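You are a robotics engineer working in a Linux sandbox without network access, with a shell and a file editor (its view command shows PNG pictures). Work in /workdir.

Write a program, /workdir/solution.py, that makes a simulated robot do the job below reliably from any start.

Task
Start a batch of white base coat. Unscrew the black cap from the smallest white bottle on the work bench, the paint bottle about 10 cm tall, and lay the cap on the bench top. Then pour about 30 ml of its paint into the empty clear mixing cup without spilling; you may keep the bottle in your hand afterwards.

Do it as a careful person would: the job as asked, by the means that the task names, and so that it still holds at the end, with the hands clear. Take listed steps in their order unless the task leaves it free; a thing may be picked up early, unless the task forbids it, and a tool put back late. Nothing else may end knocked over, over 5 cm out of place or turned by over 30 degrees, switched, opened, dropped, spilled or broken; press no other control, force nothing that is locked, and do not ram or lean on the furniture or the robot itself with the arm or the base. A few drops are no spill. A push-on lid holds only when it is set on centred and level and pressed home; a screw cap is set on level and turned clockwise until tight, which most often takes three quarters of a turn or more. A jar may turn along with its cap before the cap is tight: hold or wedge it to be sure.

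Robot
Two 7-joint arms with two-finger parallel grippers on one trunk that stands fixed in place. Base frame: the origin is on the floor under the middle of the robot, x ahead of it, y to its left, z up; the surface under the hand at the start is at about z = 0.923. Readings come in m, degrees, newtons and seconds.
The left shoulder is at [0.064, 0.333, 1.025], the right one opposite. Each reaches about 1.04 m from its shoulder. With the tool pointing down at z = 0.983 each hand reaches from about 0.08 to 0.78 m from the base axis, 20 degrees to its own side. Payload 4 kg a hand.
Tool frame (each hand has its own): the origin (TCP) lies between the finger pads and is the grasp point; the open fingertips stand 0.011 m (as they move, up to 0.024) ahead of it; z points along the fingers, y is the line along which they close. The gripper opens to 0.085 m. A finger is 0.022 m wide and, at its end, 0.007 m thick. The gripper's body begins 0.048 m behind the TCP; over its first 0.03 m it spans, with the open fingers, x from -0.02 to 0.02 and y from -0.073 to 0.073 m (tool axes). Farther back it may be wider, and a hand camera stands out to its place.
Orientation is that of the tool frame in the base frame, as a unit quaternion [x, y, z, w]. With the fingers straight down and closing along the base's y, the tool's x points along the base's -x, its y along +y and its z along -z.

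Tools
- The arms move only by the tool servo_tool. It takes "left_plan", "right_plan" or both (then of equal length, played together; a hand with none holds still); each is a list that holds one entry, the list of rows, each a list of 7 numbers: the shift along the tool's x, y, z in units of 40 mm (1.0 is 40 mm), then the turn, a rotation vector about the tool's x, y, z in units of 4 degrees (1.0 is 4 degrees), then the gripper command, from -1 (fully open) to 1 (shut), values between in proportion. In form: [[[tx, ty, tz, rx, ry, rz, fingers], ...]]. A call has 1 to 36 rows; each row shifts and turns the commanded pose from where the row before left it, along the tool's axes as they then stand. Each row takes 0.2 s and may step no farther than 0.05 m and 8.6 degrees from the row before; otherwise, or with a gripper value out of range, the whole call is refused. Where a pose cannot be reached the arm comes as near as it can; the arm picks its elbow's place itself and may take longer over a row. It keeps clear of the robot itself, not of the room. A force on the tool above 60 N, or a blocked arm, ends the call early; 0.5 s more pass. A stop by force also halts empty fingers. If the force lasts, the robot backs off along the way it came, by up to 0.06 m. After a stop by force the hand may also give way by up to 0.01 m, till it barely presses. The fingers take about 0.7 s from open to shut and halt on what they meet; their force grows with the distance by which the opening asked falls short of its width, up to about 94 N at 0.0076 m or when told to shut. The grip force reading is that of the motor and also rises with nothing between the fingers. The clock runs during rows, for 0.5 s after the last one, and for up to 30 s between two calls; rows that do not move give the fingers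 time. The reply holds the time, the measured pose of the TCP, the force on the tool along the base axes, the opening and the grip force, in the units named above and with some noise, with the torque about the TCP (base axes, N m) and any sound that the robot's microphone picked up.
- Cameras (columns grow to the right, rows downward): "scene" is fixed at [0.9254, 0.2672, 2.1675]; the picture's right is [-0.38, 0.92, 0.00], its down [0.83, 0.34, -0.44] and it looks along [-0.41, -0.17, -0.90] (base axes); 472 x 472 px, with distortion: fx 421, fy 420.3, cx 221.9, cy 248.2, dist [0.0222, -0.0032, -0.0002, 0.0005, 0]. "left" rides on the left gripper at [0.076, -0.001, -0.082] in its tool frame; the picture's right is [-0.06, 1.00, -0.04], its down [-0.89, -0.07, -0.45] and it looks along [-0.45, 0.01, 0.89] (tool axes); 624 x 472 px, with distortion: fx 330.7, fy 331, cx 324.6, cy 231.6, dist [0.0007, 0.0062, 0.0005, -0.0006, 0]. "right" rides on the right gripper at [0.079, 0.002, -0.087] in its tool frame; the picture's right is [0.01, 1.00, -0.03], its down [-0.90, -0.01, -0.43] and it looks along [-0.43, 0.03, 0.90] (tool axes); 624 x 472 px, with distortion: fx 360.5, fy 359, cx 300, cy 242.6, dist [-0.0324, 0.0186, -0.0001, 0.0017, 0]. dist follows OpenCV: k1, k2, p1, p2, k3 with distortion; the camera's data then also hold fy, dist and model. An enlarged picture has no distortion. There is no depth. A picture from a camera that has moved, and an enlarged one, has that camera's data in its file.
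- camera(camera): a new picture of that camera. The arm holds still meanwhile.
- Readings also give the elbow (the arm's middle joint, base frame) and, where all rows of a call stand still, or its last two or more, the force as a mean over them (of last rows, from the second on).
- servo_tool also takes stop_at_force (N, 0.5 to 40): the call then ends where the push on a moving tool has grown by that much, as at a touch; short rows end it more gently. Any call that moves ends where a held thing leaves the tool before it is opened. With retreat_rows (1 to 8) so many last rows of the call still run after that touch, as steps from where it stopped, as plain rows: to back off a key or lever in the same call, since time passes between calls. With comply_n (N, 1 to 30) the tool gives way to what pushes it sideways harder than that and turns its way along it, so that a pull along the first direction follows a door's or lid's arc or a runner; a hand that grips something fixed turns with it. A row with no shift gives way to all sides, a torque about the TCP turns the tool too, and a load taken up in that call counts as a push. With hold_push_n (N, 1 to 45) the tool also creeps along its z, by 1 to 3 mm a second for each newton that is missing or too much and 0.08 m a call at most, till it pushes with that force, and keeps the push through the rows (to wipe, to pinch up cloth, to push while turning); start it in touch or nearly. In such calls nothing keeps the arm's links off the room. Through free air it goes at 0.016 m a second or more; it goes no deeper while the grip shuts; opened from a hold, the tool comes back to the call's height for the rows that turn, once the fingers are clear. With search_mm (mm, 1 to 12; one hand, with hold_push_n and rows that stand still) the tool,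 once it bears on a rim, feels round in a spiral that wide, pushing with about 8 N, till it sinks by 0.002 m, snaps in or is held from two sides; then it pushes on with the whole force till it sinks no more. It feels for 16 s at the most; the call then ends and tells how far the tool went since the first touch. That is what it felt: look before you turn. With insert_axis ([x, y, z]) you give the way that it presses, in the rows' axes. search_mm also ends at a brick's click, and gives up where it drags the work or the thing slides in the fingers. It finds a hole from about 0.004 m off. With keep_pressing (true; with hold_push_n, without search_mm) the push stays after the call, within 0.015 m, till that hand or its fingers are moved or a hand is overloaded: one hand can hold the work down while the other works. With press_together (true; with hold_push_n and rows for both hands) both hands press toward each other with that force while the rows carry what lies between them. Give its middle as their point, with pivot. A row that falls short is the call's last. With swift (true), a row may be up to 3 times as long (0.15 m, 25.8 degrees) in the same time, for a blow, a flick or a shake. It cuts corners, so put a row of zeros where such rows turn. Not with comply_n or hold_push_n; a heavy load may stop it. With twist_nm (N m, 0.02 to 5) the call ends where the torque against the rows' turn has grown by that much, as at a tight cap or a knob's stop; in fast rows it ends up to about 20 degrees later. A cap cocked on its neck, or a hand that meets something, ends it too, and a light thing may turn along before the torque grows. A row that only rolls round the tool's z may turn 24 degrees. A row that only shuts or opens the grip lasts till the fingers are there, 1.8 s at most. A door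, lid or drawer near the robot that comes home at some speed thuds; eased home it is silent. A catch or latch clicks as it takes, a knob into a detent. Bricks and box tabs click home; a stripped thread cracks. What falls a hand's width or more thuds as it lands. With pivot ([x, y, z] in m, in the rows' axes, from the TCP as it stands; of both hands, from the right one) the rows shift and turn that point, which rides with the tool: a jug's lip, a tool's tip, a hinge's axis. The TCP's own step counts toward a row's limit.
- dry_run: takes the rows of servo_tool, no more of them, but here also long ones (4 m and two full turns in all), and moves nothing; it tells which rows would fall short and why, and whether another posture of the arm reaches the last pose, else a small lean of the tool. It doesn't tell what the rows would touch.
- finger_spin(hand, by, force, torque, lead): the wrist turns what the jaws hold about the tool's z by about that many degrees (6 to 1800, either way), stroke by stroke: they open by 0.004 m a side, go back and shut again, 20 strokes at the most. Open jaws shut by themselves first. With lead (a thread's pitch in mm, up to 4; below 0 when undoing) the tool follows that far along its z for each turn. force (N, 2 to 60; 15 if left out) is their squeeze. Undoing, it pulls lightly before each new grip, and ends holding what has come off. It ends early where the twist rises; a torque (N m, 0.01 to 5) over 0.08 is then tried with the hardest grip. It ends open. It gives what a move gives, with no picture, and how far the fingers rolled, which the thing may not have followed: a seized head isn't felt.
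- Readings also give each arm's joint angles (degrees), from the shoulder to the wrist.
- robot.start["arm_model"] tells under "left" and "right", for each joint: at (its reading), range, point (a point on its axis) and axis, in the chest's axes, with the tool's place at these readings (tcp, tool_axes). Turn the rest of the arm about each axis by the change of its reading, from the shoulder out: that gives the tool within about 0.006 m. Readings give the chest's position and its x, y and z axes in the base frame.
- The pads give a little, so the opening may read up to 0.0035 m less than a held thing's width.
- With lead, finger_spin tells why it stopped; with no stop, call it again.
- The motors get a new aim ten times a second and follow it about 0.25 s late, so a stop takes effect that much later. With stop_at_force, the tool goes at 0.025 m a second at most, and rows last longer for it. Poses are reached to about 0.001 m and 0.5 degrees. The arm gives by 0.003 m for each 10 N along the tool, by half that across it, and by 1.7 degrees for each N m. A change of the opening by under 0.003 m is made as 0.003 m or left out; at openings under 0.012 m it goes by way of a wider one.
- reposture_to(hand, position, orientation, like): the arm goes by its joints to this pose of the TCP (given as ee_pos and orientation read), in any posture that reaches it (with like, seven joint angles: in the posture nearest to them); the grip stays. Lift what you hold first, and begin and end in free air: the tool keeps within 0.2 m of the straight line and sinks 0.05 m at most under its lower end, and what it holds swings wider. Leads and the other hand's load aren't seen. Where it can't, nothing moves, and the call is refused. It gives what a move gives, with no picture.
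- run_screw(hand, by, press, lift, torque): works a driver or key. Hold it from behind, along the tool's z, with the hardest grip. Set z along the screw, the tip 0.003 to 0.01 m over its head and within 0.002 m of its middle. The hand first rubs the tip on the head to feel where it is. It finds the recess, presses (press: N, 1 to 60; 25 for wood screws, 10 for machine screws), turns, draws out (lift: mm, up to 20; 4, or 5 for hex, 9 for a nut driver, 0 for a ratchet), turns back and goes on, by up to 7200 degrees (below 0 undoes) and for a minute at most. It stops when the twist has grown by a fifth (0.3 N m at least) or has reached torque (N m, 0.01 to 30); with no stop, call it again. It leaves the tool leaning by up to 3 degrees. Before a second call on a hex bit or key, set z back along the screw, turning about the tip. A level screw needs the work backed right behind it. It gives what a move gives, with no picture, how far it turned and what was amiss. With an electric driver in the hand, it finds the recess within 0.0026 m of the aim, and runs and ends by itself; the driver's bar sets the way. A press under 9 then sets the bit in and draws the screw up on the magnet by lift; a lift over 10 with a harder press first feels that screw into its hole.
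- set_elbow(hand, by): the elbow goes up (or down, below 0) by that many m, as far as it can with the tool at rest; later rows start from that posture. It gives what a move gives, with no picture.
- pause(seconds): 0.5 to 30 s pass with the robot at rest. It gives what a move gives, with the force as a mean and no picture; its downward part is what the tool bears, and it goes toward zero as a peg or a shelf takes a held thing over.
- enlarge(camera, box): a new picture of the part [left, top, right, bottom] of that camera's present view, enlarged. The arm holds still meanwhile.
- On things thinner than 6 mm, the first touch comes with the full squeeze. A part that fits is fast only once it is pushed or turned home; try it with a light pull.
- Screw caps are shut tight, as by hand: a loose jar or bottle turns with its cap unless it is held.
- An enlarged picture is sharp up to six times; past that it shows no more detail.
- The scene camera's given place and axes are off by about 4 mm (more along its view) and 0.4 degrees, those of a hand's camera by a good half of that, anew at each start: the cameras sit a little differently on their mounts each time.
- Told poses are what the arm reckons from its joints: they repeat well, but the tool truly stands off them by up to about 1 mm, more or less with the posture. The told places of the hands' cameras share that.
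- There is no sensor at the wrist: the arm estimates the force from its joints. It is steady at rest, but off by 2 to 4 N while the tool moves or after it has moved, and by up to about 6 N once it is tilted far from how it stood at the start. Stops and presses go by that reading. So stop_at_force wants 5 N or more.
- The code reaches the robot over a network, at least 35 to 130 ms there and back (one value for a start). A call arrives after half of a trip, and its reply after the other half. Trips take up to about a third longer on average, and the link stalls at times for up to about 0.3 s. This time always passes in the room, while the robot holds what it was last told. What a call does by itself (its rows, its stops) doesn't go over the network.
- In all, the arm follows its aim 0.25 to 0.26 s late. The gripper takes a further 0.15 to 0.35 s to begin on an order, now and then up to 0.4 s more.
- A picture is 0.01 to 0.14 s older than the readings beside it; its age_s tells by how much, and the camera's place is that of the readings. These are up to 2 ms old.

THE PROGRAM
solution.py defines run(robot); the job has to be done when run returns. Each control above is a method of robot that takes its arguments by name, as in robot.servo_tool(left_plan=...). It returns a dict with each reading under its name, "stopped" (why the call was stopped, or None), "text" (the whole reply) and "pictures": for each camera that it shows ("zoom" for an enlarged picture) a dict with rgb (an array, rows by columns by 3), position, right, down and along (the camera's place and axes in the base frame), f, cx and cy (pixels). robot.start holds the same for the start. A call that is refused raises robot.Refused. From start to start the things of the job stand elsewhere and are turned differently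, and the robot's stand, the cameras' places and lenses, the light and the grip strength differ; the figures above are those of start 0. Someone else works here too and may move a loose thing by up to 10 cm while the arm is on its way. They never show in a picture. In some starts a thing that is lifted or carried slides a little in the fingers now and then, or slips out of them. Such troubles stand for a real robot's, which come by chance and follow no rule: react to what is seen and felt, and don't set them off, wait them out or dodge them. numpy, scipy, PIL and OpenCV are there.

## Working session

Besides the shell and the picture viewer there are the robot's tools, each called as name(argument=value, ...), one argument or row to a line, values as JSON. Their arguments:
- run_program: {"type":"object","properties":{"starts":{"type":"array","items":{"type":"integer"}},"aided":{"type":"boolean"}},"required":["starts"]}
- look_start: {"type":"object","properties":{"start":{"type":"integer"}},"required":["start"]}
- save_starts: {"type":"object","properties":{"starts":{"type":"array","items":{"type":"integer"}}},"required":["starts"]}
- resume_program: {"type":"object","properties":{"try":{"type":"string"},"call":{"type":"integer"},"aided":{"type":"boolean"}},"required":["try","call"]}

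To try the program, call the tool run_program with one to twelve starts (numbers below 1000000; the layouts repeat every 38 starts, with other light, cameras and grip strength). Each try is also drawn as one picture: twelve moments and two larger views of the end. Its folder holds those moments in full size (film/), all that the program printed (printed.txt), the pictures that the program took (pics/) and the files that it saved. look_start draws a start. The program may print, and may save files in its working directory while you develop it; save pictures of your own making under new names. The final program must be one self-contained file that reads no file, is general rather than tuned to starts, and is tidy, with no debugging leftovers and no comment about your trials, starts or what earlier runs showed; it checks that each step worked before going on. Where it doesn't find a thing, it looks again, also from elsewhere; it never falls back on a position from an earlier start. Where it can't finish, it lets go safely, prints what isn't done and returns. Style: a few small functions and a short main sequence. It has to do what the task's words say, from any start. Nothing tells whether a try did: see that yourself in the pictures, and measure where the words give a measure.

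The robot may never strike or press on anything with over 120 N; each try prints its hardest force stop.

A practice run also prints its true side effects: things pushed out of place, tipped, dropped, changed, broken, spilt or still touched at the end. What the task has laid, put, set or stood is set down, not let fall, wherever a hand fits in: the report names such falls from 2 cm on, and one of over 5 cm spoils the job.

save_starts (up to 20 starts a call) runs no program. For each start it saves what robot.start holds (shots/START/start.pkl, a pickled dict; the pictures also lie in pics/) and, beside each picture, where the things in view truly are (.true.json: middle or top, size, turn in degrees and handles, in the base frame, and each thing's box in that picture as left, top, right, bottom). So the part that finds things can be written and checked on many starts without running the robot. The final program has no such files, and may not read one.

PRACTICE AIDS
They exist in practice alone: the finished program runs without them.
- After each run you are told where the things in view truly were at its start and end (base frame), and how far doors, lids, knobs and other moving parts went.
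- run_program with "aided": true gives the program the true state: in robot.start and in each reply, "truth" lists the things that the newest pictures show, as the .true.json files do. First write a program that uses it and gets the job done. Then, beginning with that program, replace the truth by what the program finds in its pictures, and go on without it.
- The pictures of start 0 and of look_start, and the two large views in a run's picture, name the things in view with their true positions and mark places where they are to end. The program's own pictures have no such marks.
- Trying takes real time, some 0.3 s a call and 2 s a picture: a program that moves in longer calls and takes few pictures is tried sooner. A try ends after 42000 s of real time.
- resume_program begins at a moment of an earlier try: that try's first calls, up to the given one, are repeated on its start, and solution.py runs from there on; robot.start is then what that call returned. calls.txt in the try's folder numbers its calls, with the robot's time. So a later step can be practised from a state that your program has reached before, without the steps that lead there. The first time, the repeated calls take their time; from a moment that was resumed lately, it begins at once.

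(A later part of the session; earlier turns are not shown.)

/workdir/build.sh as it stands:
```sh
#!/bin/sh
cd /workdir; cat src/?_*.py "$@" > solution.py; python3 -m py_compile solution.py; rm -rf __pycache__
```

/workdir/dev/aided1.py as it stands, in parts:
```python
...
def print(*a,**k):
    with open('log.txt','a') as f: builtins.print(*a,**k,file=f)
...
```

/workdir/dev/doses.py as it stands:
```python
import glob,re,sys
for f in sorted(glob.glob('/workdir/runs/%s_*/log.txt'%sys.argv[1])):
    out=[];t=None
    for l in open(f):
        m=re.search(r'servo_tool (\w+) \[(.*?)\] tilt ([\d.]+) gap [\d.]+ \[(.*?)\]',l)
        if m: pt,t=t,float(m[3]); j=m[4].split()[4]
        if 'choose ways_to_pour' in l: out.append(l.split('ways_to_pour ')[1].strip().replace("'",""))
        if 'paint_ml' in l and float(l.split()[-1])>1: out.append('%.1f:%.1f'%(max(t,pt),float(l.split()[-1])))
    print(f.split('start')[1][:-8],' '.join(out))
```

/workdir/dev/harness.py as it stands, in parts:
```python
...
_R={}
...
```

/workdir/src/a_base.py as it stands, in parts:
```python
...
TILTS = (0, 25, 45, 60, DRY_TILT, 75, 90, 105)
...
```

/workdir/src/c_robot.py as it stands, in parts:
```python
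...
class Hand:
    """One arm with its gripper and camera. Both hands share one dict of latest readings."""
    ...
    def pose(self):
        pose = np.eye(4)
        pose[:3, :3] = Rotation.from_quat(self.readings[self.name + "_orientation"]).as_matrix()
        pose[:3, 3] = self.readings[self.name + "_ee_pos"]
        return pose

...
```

run_program(
  starts=[777839,725985,1936,1917],
  aided=true,
)

```text
start 777839: the program ran to its end; ended at 229 s after 125 calls; force stops 0; side effects: none; picture: runs/042_start777839/film.png
truly, at the start (base frame, m): white paint bottle middle [0.366, -0.123, 0.978], turned -50.0 degrees; work bench top top [0.586, 0.112, 0.93], turned -91.0 degrees; mixing cup middle [0.361, -0.028, 0.971], turned -29.0 degrees; bottle cap middle [0.55, 0.142, 1.089], turned -149.0 degrees; bottle cap middle [0.366, -0.123, 1.022], turned -50.0 degrees; gloss clear bottle middle [0.55, 0.142, 1.013], turned -149.0 degrees; bottle cap middle [0.556, 0.355, 1.126], turned -123.0 degrees; reducer bottle middle [0.556, 0.355, 1.031], turned -123.0 degrees; paper slip middle [0.537, -0.146, 0.933], its own corners [[0.51, -0.135, 0.932], [0.543, -0.175, 0.932], [0.565, -0.158, 0.932], [0.532, -0.117, 0.932]], 100% lying open; cup lid middle [0.537, -0.146, 0.933], turned -91.0 degrees; nitrile glove middle [0.567, -0.304, 0.941]
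truly, at the end (base frame, m): white paint bottle middle [0.357, -0.02, 1.262], turned -54.0 degrees; work bench top top [0.586, 0.112, 0.93], turned -91.0 degrees; mixing cup middle [0.361, -0.028, 0.971], turned -29.0 degrees; paper slip middle [0.537, -0.146, 0.933], its own corners [[0.51, -0.135, 0.932], [0.543, -0.175, 0.932], [0.565, -0.158, 0.932], [0.532, -0.117, 0.932]], 100% lying open; cup lid middle [0.537, -0.146, 0.933], turned -91.0 degrees; nitrile glove middle [0.567, -0.304, 0.941]; bottle cap middle [0.55, 0.142, 1.089], turned -149.0 degrees; bottle cap middle [0.299, 0.102, 0.938], turned 104.0 degrees; gloss clear bottle middle [0.55, 0.142, 1.013], turned -149.0 degrees; tracing pad middle [0.538, -0.575, 0.964], turned -82.0 degrees; sketch pad middle [0.544, -0.587, 0.973], turned -84.0 degrees; wrapped panel pack middle [0.535, -0.575, 0.945], turned -85.0 degrees; nitrile glove middle [0.762, -0.29, 0.941]; plastic bag middle [0.311, -0.649, 0.964]; bottle cap middle [0.556, 0.355, 1.126], turned -123.0 degrees
Done: the cap lies on the bench and the cup holds 32 ml.

start 725985: the program ran to its end; ended at 240 s after 128 calls; force stops 0; side effects: none; picture: runs/042_start725985/film.png
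truly, at the start (base frame, m): white paint bottle middle [0.792, -0.135, 0.964], turned 22.0 degrees; work bench top top [0.554, 0.12, 0.916], turned -91.0 degrees; mixing cup middle [0.673, 0.092, 0.957], turned -58.0 degrees; bottle cap middle [0.515, 0.136, 1.075], turned -103.0 degrees; gloss clear bottle middle [0.515, 0.136, 0.999], turned -103.0 degrees; bottle cap middle [0.543, 0.348, 1.112], turned -121.0 degrees; paper slip middle [0.505, -0.139, 0.919], its own corners [[0.478, -0.127, 0.918], [0.511, -0.168, 0.918], [0.532, -0.15, 0.918], [0.5, -0.11, 0.918]], 100% lying open; cup lid middle [0.505, -0.139, 0.919], turned -91.0 degrees; reducer bottle middle [0.543, 0.348, 1.017], turned -121.0 degrees; nitrile glove middle [0.535, -0.296, 0.927]; bottle cap middle [0.606, 0.391, 1.008], turned -84.0 degrees
truly, at the end (base frame, m): white paint bottle middle [0.675, 0.1, 1.247], turned 62.0 degrees; work bench top top [0.554, 0.12, 0.916], turned -91.0 degrees; mixing cup middle [0.673, 0.092, 0.957], turned -58.0 degrees; paper slip middle [0.505, -0.139, 0.919], its own corners [[0.478, -0.127, 0.918], [0.511, -0.168, 0.918], [0.532, -0.15, 0.918], [0.5, -0.11, 0.918]], 100% lying open; cup lid middle [0.505, -0.139, 0.919], turned -91.0 degrees; bottle cap middle [0.421, -0.081, 0.924], turned -98.0 degrees; bottle cap middle [0.515, 0.136, 1.075], turned -103.0 degrees; nitrile glove middle [0.73, -0.283, 0.927]; nitrile glove middle [0.535, -0.296, 0.927]; gloss clear bottle middle [0.515, 0.136, 0.999], turned -103.0 degrees; bottle cap middle [0.543, 0.348, 1.112], turned -121.0 degrees; cotton swab middle [0.715, 0.193, 0.918], turned 17.0 degrees; reducer bottle middle [0.543, 0.348, 1.017], turned -121.0 degrees; bottle cap middle [0.606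, 0.391, 1.008], turned -84.0 degrees; masking film roll middle [0.772, -0.44, 0.925], turned -23.0 degrees; candy paint bottle middle [0.606, 0.391, 0.964], turned -84.0 degrees
Done: the cap lies on the bench and the cup holds 29 ml.

start 1936: the program ran to its end; ended at 233 s after 120 calls; force stops 0; side effects: none; picture: runs/042_start1936/film.png
truly, at the start (base frame, m): white paint bottle middle [0.771, -0.103, 0.959], turned 130.0 degrees; work bench top top [0.552, 0.135, 0.911], turned -92.0 degrees; mixing cup middle [0.3, -0.078, 0.952], turned 78.0 degrees; bottle cap middle [0.503, 0.158, 1.07], turned -88.0 degrees; gloss clear bottle middle [0.503, 0.158, 0.994], turned -88.0 degrees; bottle cap middle [0.519, 0.36, 1.107], turned -34.0 degrees; paper slip middle [0.499, -0.123, 0.914], its own corners [[0.472, -0.111, 0.913], [0.504, -0.152, 0.913], [0.526, -0.135, 0.913], [0.494, -0.094, 0.913]], 100% lying open; cup lid middle [0.499, -0.123, 0.914], turned -92.0 degrees; reducer bottle middle [0.519, 0.36, 1.012], turned -34.0 degrees; nitrile glove middle [0.526, -0.281, 0.922]; bottle cap middle [0.62, 0.417, 1.003], turned -158.0 degrees
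truly, at the end (base frame, m): white paint bottle middle [0.306, -0.072, 1.243], turned 151.0 degrees; work bench top top [0.552, 0.135, 0.911], turned -92.0 degrees; mixing cup middle [0.3, -0.078, 0.952], turned 78.0 degrees; nitrile glove middle [0.526, -0.281, 0.922]; paper slip middle [0.499, -0.123, 0.914], its own corners [[0.472, -0.111, 0.913], [0.504, -0.152, 0.913], [0.526, -0.135, 0.913], [0.494, -0.094, 0.913]], 100% lying open; cup lid middle [0.499, -0.123, 0.914], turned -92.0 degrees; bottle cap middle [0.476, -0.019, 0.919], turned -46.0 degrees; bottle cap middle [0.503, 0.158, 1.07], turned -88.0 degrees; tracing pad middle [0.492, -0.552, 0.945], turned -83.0 degrees; plastic bag middle [0.264, -0.622, 0.945]; sketch pad middle [0.499, -0.563, 0.956], turned -85.0 degrees; wrapped panel pack middle [0.49, -0.552, 0.927], turned -86.0 degrees; gloss clear bottle middle [0.503, 0.158, 0.994], turned -88.0 degrees; stir stick middle [0.586, -0.568, 0.965], turned -95.0 degrees; nitrile glove middle [0.721, -0.271, 0.922]
Done: the cap lies on the bench and the cup holds 30 ml.

start 1917: the program ran to its end; ended at 249 s after 132 calls; force stops 0; side effects: none; picture: runs/042_start1917/film.png
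truly, at the start (base frame, m): white paint bottle middle [0.366, -0.123, 0.978], turned -50.0 degrees; work bench top top [0.586, 0.112, 0.93], turned -91.0 degrees; mixing cup middle [0.361, -0.028, 0.971], turned -29.0 degrees; bottle cap middle [0.55, 0.142, 1.089], turned -149.0 degrees; bottle cap middle [0.366, -0.123, 1.022], turned -50.0 degrees; gloss clear bottle middle [0.55, 0.142, 1.013], turned -149.0 degrees; bottle cap middle [0.556, 0.355, 1.126], turned -123.0 degrees; paper slip middle [0.537, -0.146, 0.933], its own corners [[0.51, -0.135, 0.932], [0.543, -0.175, 0.932], [0.565, -0.157, 0.932], [0.532, -0.117, 0.932]], 100% lying open; cup lid middle [0.537, -0.146, 0.933], turned -91.0 degrees; reducer bottle middle [0.556, 0.355, 1.031], turned -123.0 degrees; nitrile glove middle [0.567, -0.304, 0.941]
truly, at the end (base frame, m): white paint bottle middle [0.355, -0.019, 1.264], turned -94.0 degrees; work bench top top [0.586, 0.112, 0.93], turned -91.0 degrees; mixing cup middle [0.361, -0.028, 0.971], turned -29.0 degrees; paper slip middle [0.537, -0.146, 0.933], its own corners [[0.51, -0.135, 0.932], [0.543, -0.175, 0.932], [0.565, -0.157, 0.932], [0.532, -0.117, 0.932]], 100% lying open; cup lid middle [0.537, -0.146, 0.933], turned -91.0 degrees; nitrile glove middle [0.567, -0.304, 0.941]; bottle cap middle [0.55, 0.142, 1.089], turned -149.0 degrees; bottle cap middle [0.3, 0.1, 0.938], turned 61.0 degrees; gloss clear bottle middle [0.55, 0.142, 1.013], turned -149.0 degrees; tracing pad middle [0.538, -0.575, 0.964], turned -82.0 degrees; sketch pad middle [0.545, -0.586, 0.973], turned -84.0 degrees; wrapped panel pack middle [0.535, -0.575, 0.945], turned -85.0 degrees; nitrile glove middle [0.762, -0.29, 0.941]; plastic bag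 middle [0.311, -0.649, 0.964]; bottle cap middle [0.556, 0.355, 1.126], turned -123.0 degrees
Done: the cap lies on the bench and the cup holds 30 ml.
```

```bash
cd /workdir && python3 dev/doses.py 042
```

```text
1917 left [{yaw: 40, swing: 30}, 0.034, True] 83.9:9.5 86.4:13.1 88.0:17.5 88.0:22.6 89.4:24.0 90.8:26.6 91.8:28.3 92.1:29.6
1936 left [{yaw: 40, swing: -30}, 0.034, True] 82.0:6.8 83.8:13.1 86.2:17.3 86.2:22.2 87.7:27.4 88.5:30.2
725985 left [{yaw: 60, swing: -30}, 0.032, True] 80.1:1.1 81.6:6.1 84.1:12.4 86.2:17.2 86.2:22.2 87.8:23.8 89.4:26.2 90.0:28.3 90.3:29.5
777839 left [{yaw: 40, swing: 30}, 0.044, True] 82.2:8.4 83.8:11.1 86.3:16.0 86.3:21.7 87.9:23.5 89.2:26.2 89.7:32.2
```

```bash
cd /workdir && for s in 777839 1936; do grep 'servo_tool left' runs/042_start$s/log.txt | tail -10 | sed -E 's/.*tilt ([0-9.]+).*, ([0-9]+)\)\].*/\1\/\2/' | tr '\n' ' '; echo; done
cat > dev/stuck.py <<'E'

# ======== fault: the holder cannot tilt past 85 degrees on its first way
_mv=Hand.move
def _m(self,path,*a,**k):
    if path and self.laden and not self.dead_ends and len(self.load)>4 and self.pose[2,3]<1.09 and _R.get('dosing') and np.degrees(np.arccos(path[-1][2,0]))>85:
        return _mv(self,[],*a,**k)
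    return _mv(self,path,*a,**k)
Hand.move=_m
_dose=dose
def dose(*a):
    _R['dosing']=1; return _dose(*a)
_re=Hand.reaches
def _r(self,path):
    if self.laden and len(path)==len(TILTS) and not self.dead_ends and abs(path[0][0,3]-0.365)<0.01 and abs(path[0][1,3]+0.022)<0.01: return True
    return _re(self,path)
Hand.reaches=_r
E
./build.sh dev/harness.py dev/stuck.py
```

```text
86.3/87 74.9/76 87.9/89 76.5/77 89.2/90 78.6/83 89.7/94 79.5/84 17.1/23 0.3/6 
82.0/81 83.8/83 86.2/86 74.7/74 87.7/90 76.7/79 88.5/91 77.2/79 15.4/18 0.3/2 
```

run_program(
  starts=[1917,1903,1919,1924],
  aided=true,
)

```text
start 1917: the program ran to its end; ended at 304 s after 164 calls; force stops 0; side effects: none; picture: runs/043_start1917/film.png
truly, at the start (base frame, m): white paint bottle middle [0.366, -0.123, 0.978], turned -50.0 degrees; work bench top top [0.586, 0.112, 0.93], turned -91.0 degrees; mixing cup middle [0.361, -0.028, 0.971], turned -29.0 degrees; bottle cap middle [0.55, 0.142, 1.089], turned -149.0 degrees; bottle cap middle [0.366, -0.123, 1.022], turned -50.0 degrees; gloss clear bottle middle [0.55, 0.142, 1.013], turned -149.0 degrees; bottle cap middle [0.556, 0.355, 1.126], turned -123.0 degrees; paper slip middle [0.537, -0.146, 0.933], its own corners [[0.51, -0.135, 0.932], [0.543, -0.175, 0.932], [0.565, -0.157, 0.932], [0.532, -0.117, 0.932]], 100% lying open; cup lid middle [0.537, -0.146, 0.933], turned -91.0 degrees; reducer bottle middle [0.556, 0.355, 1.031], turned -123.0 degrees; nitrile glove middle [0.567, -0.304, 0.941]
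truly, at the end (base frame, m): white paint bottle middle [0.354, -0.023, 1.264], turned -91.0 degrees; work bench top top [0.586, 0.112, 0.93], turned -91.0 degrees; mixing cup middle [0.361, -0.028, 0.971], turned -29.0 degrees; paper slip middle [0.537, -0.146, 0.933], its own corners [[0.51, -0.135, 0.932], [0.543, -0.175, 0.932], [0.565, -0.157, 0.932], [0.532, -0.117, 0.932]], 100% lying open; cup lid middle [0.537, -0.146, 0.933], turned -91.0 degrees; nitrile glove middle [0.567, -0.304, 0.941]; bottle cap middle [0.55, 0.142, 1.089], turned -149.0 degrees; bottle cap middle [0.301, 0.099, 0.938], turned 58.0 degrees; gloss clear bottle middle [0.55, 0.142, 1.013], turned -149.0 degrees; tracing pad middle [0.538, -0.575, 0.964], turned -82.0 degrees; sketch pad middle [0.545, -0.586, 0.973], turned -84.0 degrees; wrapped panel pack middle [0.535, -0.575, 0.945], turned -85.0 degrees; nitrile glove middle [0.762, -0.29, 0.941]; plastic bag middle [0.311, -0.649, 0.964]; bottle cap middle [0.556, 0.355, 1.126], turned -123.0 degrees
Trying another way: the left hand did not arrive (out of reach).
Done: the cap lies on the bench and the cup holds 29 ml.

start 1903: the program ran to its end; ended at 347 s after 176 calls; force stops 0; side effects: none; picture: runs/043_start1903/film.png
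truly, at the start (base frame, m): white paint bottle middle [0.405, 0.021, 0.966], turned 15.0 degrees; work bench top top [0.552, 0.131, 0.917], turned -89.0 degrees; mixing cup middle [0.396, 0.212, 0.959], turned -10.0 degrees; bottle cap middle [0.405, 0.021, 1.009], turned 15.0 degrees; bottle cap middle [0.52, 0.141, 1.076], turned -31.0 degrees; bottle cap middle [0.514, 0.361, 1.113], turned -123.0 degrees; gloss clear bottle middle [0.52, 0.141, 1.0], turned -31.0 degrees; paper slip middle [0.514, -0.129, 0.92], its own corners [[0.486, -0.119, 0.92], [0.52, -0.158, 0.92], [0.541, -0.139, 0.92], [0.507, -0.1, 0.92]], 100% lying open; reducer bottle middle [0.514, 0.361, 1.019], turned -123.0 degrees; cup lid middle [0.514, -0.129, 0.921], turned -89.0 degrees; nitrile glove middle [0.55, -0.285, 0.928]; bottle cap middle [0.588, 0.403, 1.009], turned -60.0 degrees; candy paint bottle middle [0.588, 0.403, 0.966], turned -60.0 degrees
truly, at the end (base frame, m): white paint bottle middle [0.391, 0.206, 1.252], turned 3.0 degrees; work bench top top [0.552, 0.131, 0.917], turned -89.0 degrees; mixing cup middle [0.396, 0.212, 0.959], turned -10.0 degrees; bottle cap middle [0.52, 0.141, 1.076], turned -31.0 degrees; reducer bottle middle [0.514, 0.361, 1.019], turned -123.0 degrees; bottle cap middle [0.514, 0.361, 1.113], turned -123.0 degrees; gloss clear bottle middle [0.52, 0.141, 1.0], turned -31.0 degrees; bottle cap middle [0.588, 0.403, 1.009], turned -60.0 degrees; sanding pad middle [0.547, 0.507, 0.919], turned -69.0 degrees; candy paint bottle middle [0.588, 0.403, 0.966], turned -60.0 degrees; bottle cap middle [0.479, -0.001, 0.926], turned -18.0 degrees; light towel middle [0.506, 0.724, 0.924], its own corners [[0.347, 0.799, 0.919], [0.49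, 0.58, 0.919], [0.679, 0.655, 0.919], [0.552, 0.873, 0.929]], 52% lying open; cotton swab middle [0.704, 0.231, 0.919], turned 4.0 degrees
Trying another way: the right hand did not arrive (out of reach).
Done: the cap lies on the bench and the cup holds 30 ml.

start 1919: the program ran to its end; ended at 348 s after 191 calls; force stops 0; side effects: none; picture: runs/043_start1919/film.png
truly, at the start (base frame, m): white paint bottle middle [0.587, -0.16, 0.968], turned -117.0 degrees; work bench top top [0.575, 0.058, 0.92], turned -95.0 degrees; mixing cup middle [0.624, 0.078, 0.961], turned 58.0 degrees; bottle cap middle [0.536, 0.076, 1.079], turned -46.0 degrees; gloss clear bottle middle [0.536, 0.076, 1.003], turned -46.0 degrees; bottle cap middle [0.554, 0.288, 1.116], turned -119.0 degrees; reducer bottle middle [0.554, 0.288, 1.021], turned -119.0 degrees; bottle cap middle [0.587, -0.16, 1.012], turned -117.0 degrees; paper slip middle [0.512, -0.197, 0.923], its own corners [[0.485, -0.184, 0.922], [0.515, -0.226, 0.922], [0.538, -0.21, 0.922], [0.508, -0.168, 0.922]], 100% lying open; cup lid middle [0.512, -0.197, 0.923], turned -95.0 degrees; nitrile glove middle [0.532, -0.356, 0.93]; bottle cap middle [0.635, 0.33, 1.012], turned -105.0 degrees; candy paint bottle middle [0.635, 0.33, 0.968], turned -105.0 degrees
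truly, at the end (base frame, m): white paint bottle middle [0.625, 0.071, 1.253], turned -123.0 degrees; work bench top top [0.575, 0.058, 0.92], turned -95.0 degrees; mixing cup middle [0.624, 0.078, 0.961], turned 58.0 degrees; bottle cap middle [0.554, 0.288, 1.116], turned -119.0 degrees; reducer bottle middle [0.554, 0.288, 1.021], turned -119.0 degrees; bottle cap middle [0.536, 0.076, 1.079], turned -46.0 degrees; bottle cap middle [0.635, 0.33, 1.012], turned -105.0 degrees; gloss clear bottle middle [0.536, 0.076, 1.003], turned -46.0 degrees; candy paint bottle middle [0.635, 0.33, 0.968], turned -105.0 degrees; sanding pad middle [0.602, 0.432, 0.922], turned -48.0 degrees; cotton swab middle [0.717, 0.193, 0.921], turned -34.0 degrees; bottle cap middle [0.42, -0.021, 0.928], turned -149.0 degrees; light towel middle [0.587, 0.653, 0.927], its own corners [[0.436, 0.743, 0.922], [0.557, 0.511, 0.921], [0.753, 0.568, 0.921], [0.647, 0.796, 0.932]], 52% lying open; paper slip middle [0.512, -0.197, 0.923], its own corners [[0.485, -0.184, 0.922], [0.515, -0.226, 0.922], [0.538, -0.21, 0.922], [0.508, -0.168, 0.922]], 100% lying open; cup lid middle [0.512, -0.197, 0.923], turned -95.0 degrees; paper towel middle [0.818, 0.409, 0.93], its own corners [[0.721, 0.47, 0.927], [0.747, 0.331, 0.924], [0.915, 0.343, 0.92], [0.886, 0.493, 0.92]], 82% lying open
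Trying another way: the right hand did not arrive (out of reach).
Done: the cap lies on the bench and the cup holds 30 ml.

start 1924: the program ran to its end; ended at 409 s after 212 calls; force stops 0; side effects: none; picture: runs/043_start1924/film.png
truly, at the start (base frame, m): white paint bottle middle [0.424, 0.132, 0.972], turned -67.0 degrees; work bench top top [0.606, -0.06, 0.924], turned 83.0 degrees; mixing cup middle [0.752, -0.11, 0.965], turned 120.0 degrees; bottle cap middle [0.424, 0.132, 1.016], turned -67.0 degrees; bottle cap middle [0.626, -0.083, 1.083], turned 53.0 degrees; cotton swab middle [0.4, -0.131, 0.926], turned -157.0 degrees; bottle cap middle [0.598, -0.282, 1.12], turned 76.0 degrees; gloss clear bottle middle [0.626, -0.083, 1.007], turned 53.0 degrees; bottle cap middle [0.538, -0.328, 1.016], turned 97.0 degrees; nitrile glove middle [0.47, 0.358, 0.935]; reducer bottle middle [0.598, -0.282, 1.025], turned 76.0 degrees; candy paint bottle middle [0.538, -0.328, 0.972], turned 97.0 degrees; paper towel middle [0.351, -0.402, 0.935], its own corners [[0.446, -0.466, 0.931], [0.425, -0.326, 0.928], [0.256, -0.332, 0.925], [0.28, -0.482, 0.924]], 82% lying open
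truly, at the end (base frame, m): white paint bottle middle [0.753, -0.124, 1.237], turned -102.0 degrees; work bench top top [0.606, -0.06, 0.924], turned 83.0 degrees; mixing cup middle [0.752, -0.11, 0.965], turned 120.0 degrees; cup lid middle [0.68, 0.193, 0.927], turned 83.0 degrees; gloss clear bottle middle [0.626, -0.083, 1.007], turned 53.0 degrees; bottle cap middle [0.626, -0.083, 1.083], turned 53.0 degrees; bottle cap middle [0.598, -0.282, 1.12], turned 76.0 degrees; nitrile glove middle [0.665, 0.353, 0.935]; reducer bottle middle [0.598, -0.282, 1.025], turned 76.0 degrees; bottle cap middle [0.38, 0.059, 0.932], turned -112.0 degrees; nitrile glove middle [0.47, 0.358, 0.935]; cotton swab middle [0.4, -0.131, 0.926], turned -157.0 degrees; bottle cap middle [0.538, -0.328, 1.016], turned 97.0 degrees; candy paint bottle middle [0.538, -0.328, 0.972], turned 97.0 degrees
truly, parts that move: right glasses arm turns from 84 (shut) to 0 (open) degrees: -0 at the start, -0 to -0 on the way, -0 at the end
Trying another way: the right hand did not arrive (out of reach).
Done: the cap lies on the bench and the cup holds 29 ml.
```

```bash
cd /workdir && python3 dev/doses.py 043; grep -h fit_cup runs/043*/log.txt
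```

```text
1903 right [{yaw: 20, swing: -30}, 0.03, True] 82.0:2.1 84.1:9.4 84.1:12.4 right [{yaw: 20, swing: 30}, 0.034, True] 26.2:19.4 70.1:19.2 72.1:19.2 73.7:19.4 75.8:19.1 78.1:19.2 79.8:19.1 81.8:19.2 84.0:19.4 85.7:20.3 87.8:22.8 89.6:25.9 90.4:28.3 90.9:29.9
1917 left [{yaw: 40, swing: -30}, 0.035, True] 81.9:3.5 81.9:6.1 left [{yaw: 40, swing: 30}, 0.035, True] 26.0:14.0 69.8:14.0 71.9:14.0 74.3:14.0 76.0:14.0 77.9:14.0 80.1:14.1 81.9:12.0 84.5:17.8 84.5:21.0 86.1:22.8 87.6:25.2 88.7:27.7 89.0:29.3
1919 right [{yaw: 60, swing: -70}, 0.028, True] 82.2:6.5 84.0:12.3 84.0:13.1 right [{yaw: 50, swing: -15}, 0.012, True] 25.6:20.3 70.3:20.6 71.7:20.6 74.2:20.6 76.4:20.3 78.0:20.6 80.4:20.3 82.0:20.4 84.1:20.7 86.1:22.5 87.8:24.6 88.6:26.8 89.1:28.3 89.8:29.9
1924 right [{yaw: 40, swing: -30}, 0.023, True] 79.8:7.2 82.0:13.0 83.7:16.6 83.7:22.5 right [{yaw: 60, swing: -30}, 0.018, True] 25.9:24.7 69.3:24.3 70.5:24.1 71.5:24.3 72.9:24.4 74.5:24.3 75.5:24.3 76.8:24.3 77.8:24.3 79.5:24.3 80.8:24.3 82.1:24.6 83.1:24.7 84.5:25.9 85.3:27.2 85.7:27.1 86.0:26.9 87.2:27.2 87.8:27.5 88.2:27.7 89.1:28.0 89.1:28.6 89.3:29.0
177.8 fit_cup (array([0.3953, 0.2115, 0.9167]), 0.8888888888888888)
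238.0 fit_cup (array([0.395 , 0.2129, 0.9172]), 0.5666666666666667)
167.9 fit_cup (array([ 0.3605, -0.0271,  0.9307]), 0.8944444444444445)
227.6 fit_cup (array([ 0.3605, -0.0287,  0.931 ]), 0.6277777777777778)
175.3 fit_cup (array([0.6255, 0.0782, 0.9189]), 0.9388888888888889)
237.6 fit_cup (array([0.6241, 0.0793, 0.9195]), 0.5944444444444444)
175.2 fit_cup (array([ 0.752 , -0.1096,  0.9244]), 0.9388888888888889)
238.5 fit_cup (array([ 0.7513, -0.1081,  0.9249]), 0.5611111111111111)
```

```bash
cd /workdir && ./build.sh && cp solution.py dev/final_044.py && rm -rf dev/src_044 && cp -r src dev/src_044 && wc -l solution.py && awk 'length>100' solution.py | wc -l && grep -cE 'harness|log\(\)|truth|open\(' solution.py; diff dev/final_036.py solution.py | grep -c '^[<>]'; python3 -c "
import random; random.seed(11); L=list(range(38)); random.shuffle(L); print([38*random.randrange(100,26000)+k for k in L])"
```

```text
1064 solution.py
0
0
37
[972709, 581500, 410071, 552357, 739639, 247006, 650188, 294746, 801078, 370080, 626114, 9534, 828687, 109623, 573240, 819150, 350165, 510303, 690211, 107390, 885138, 320045, 396392, 947609, 289755, 642458, 363717, 40832, 91253, 705030, 957967, 138179, 502372, 138048, 366053, 485099, 87017, 24842]
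```

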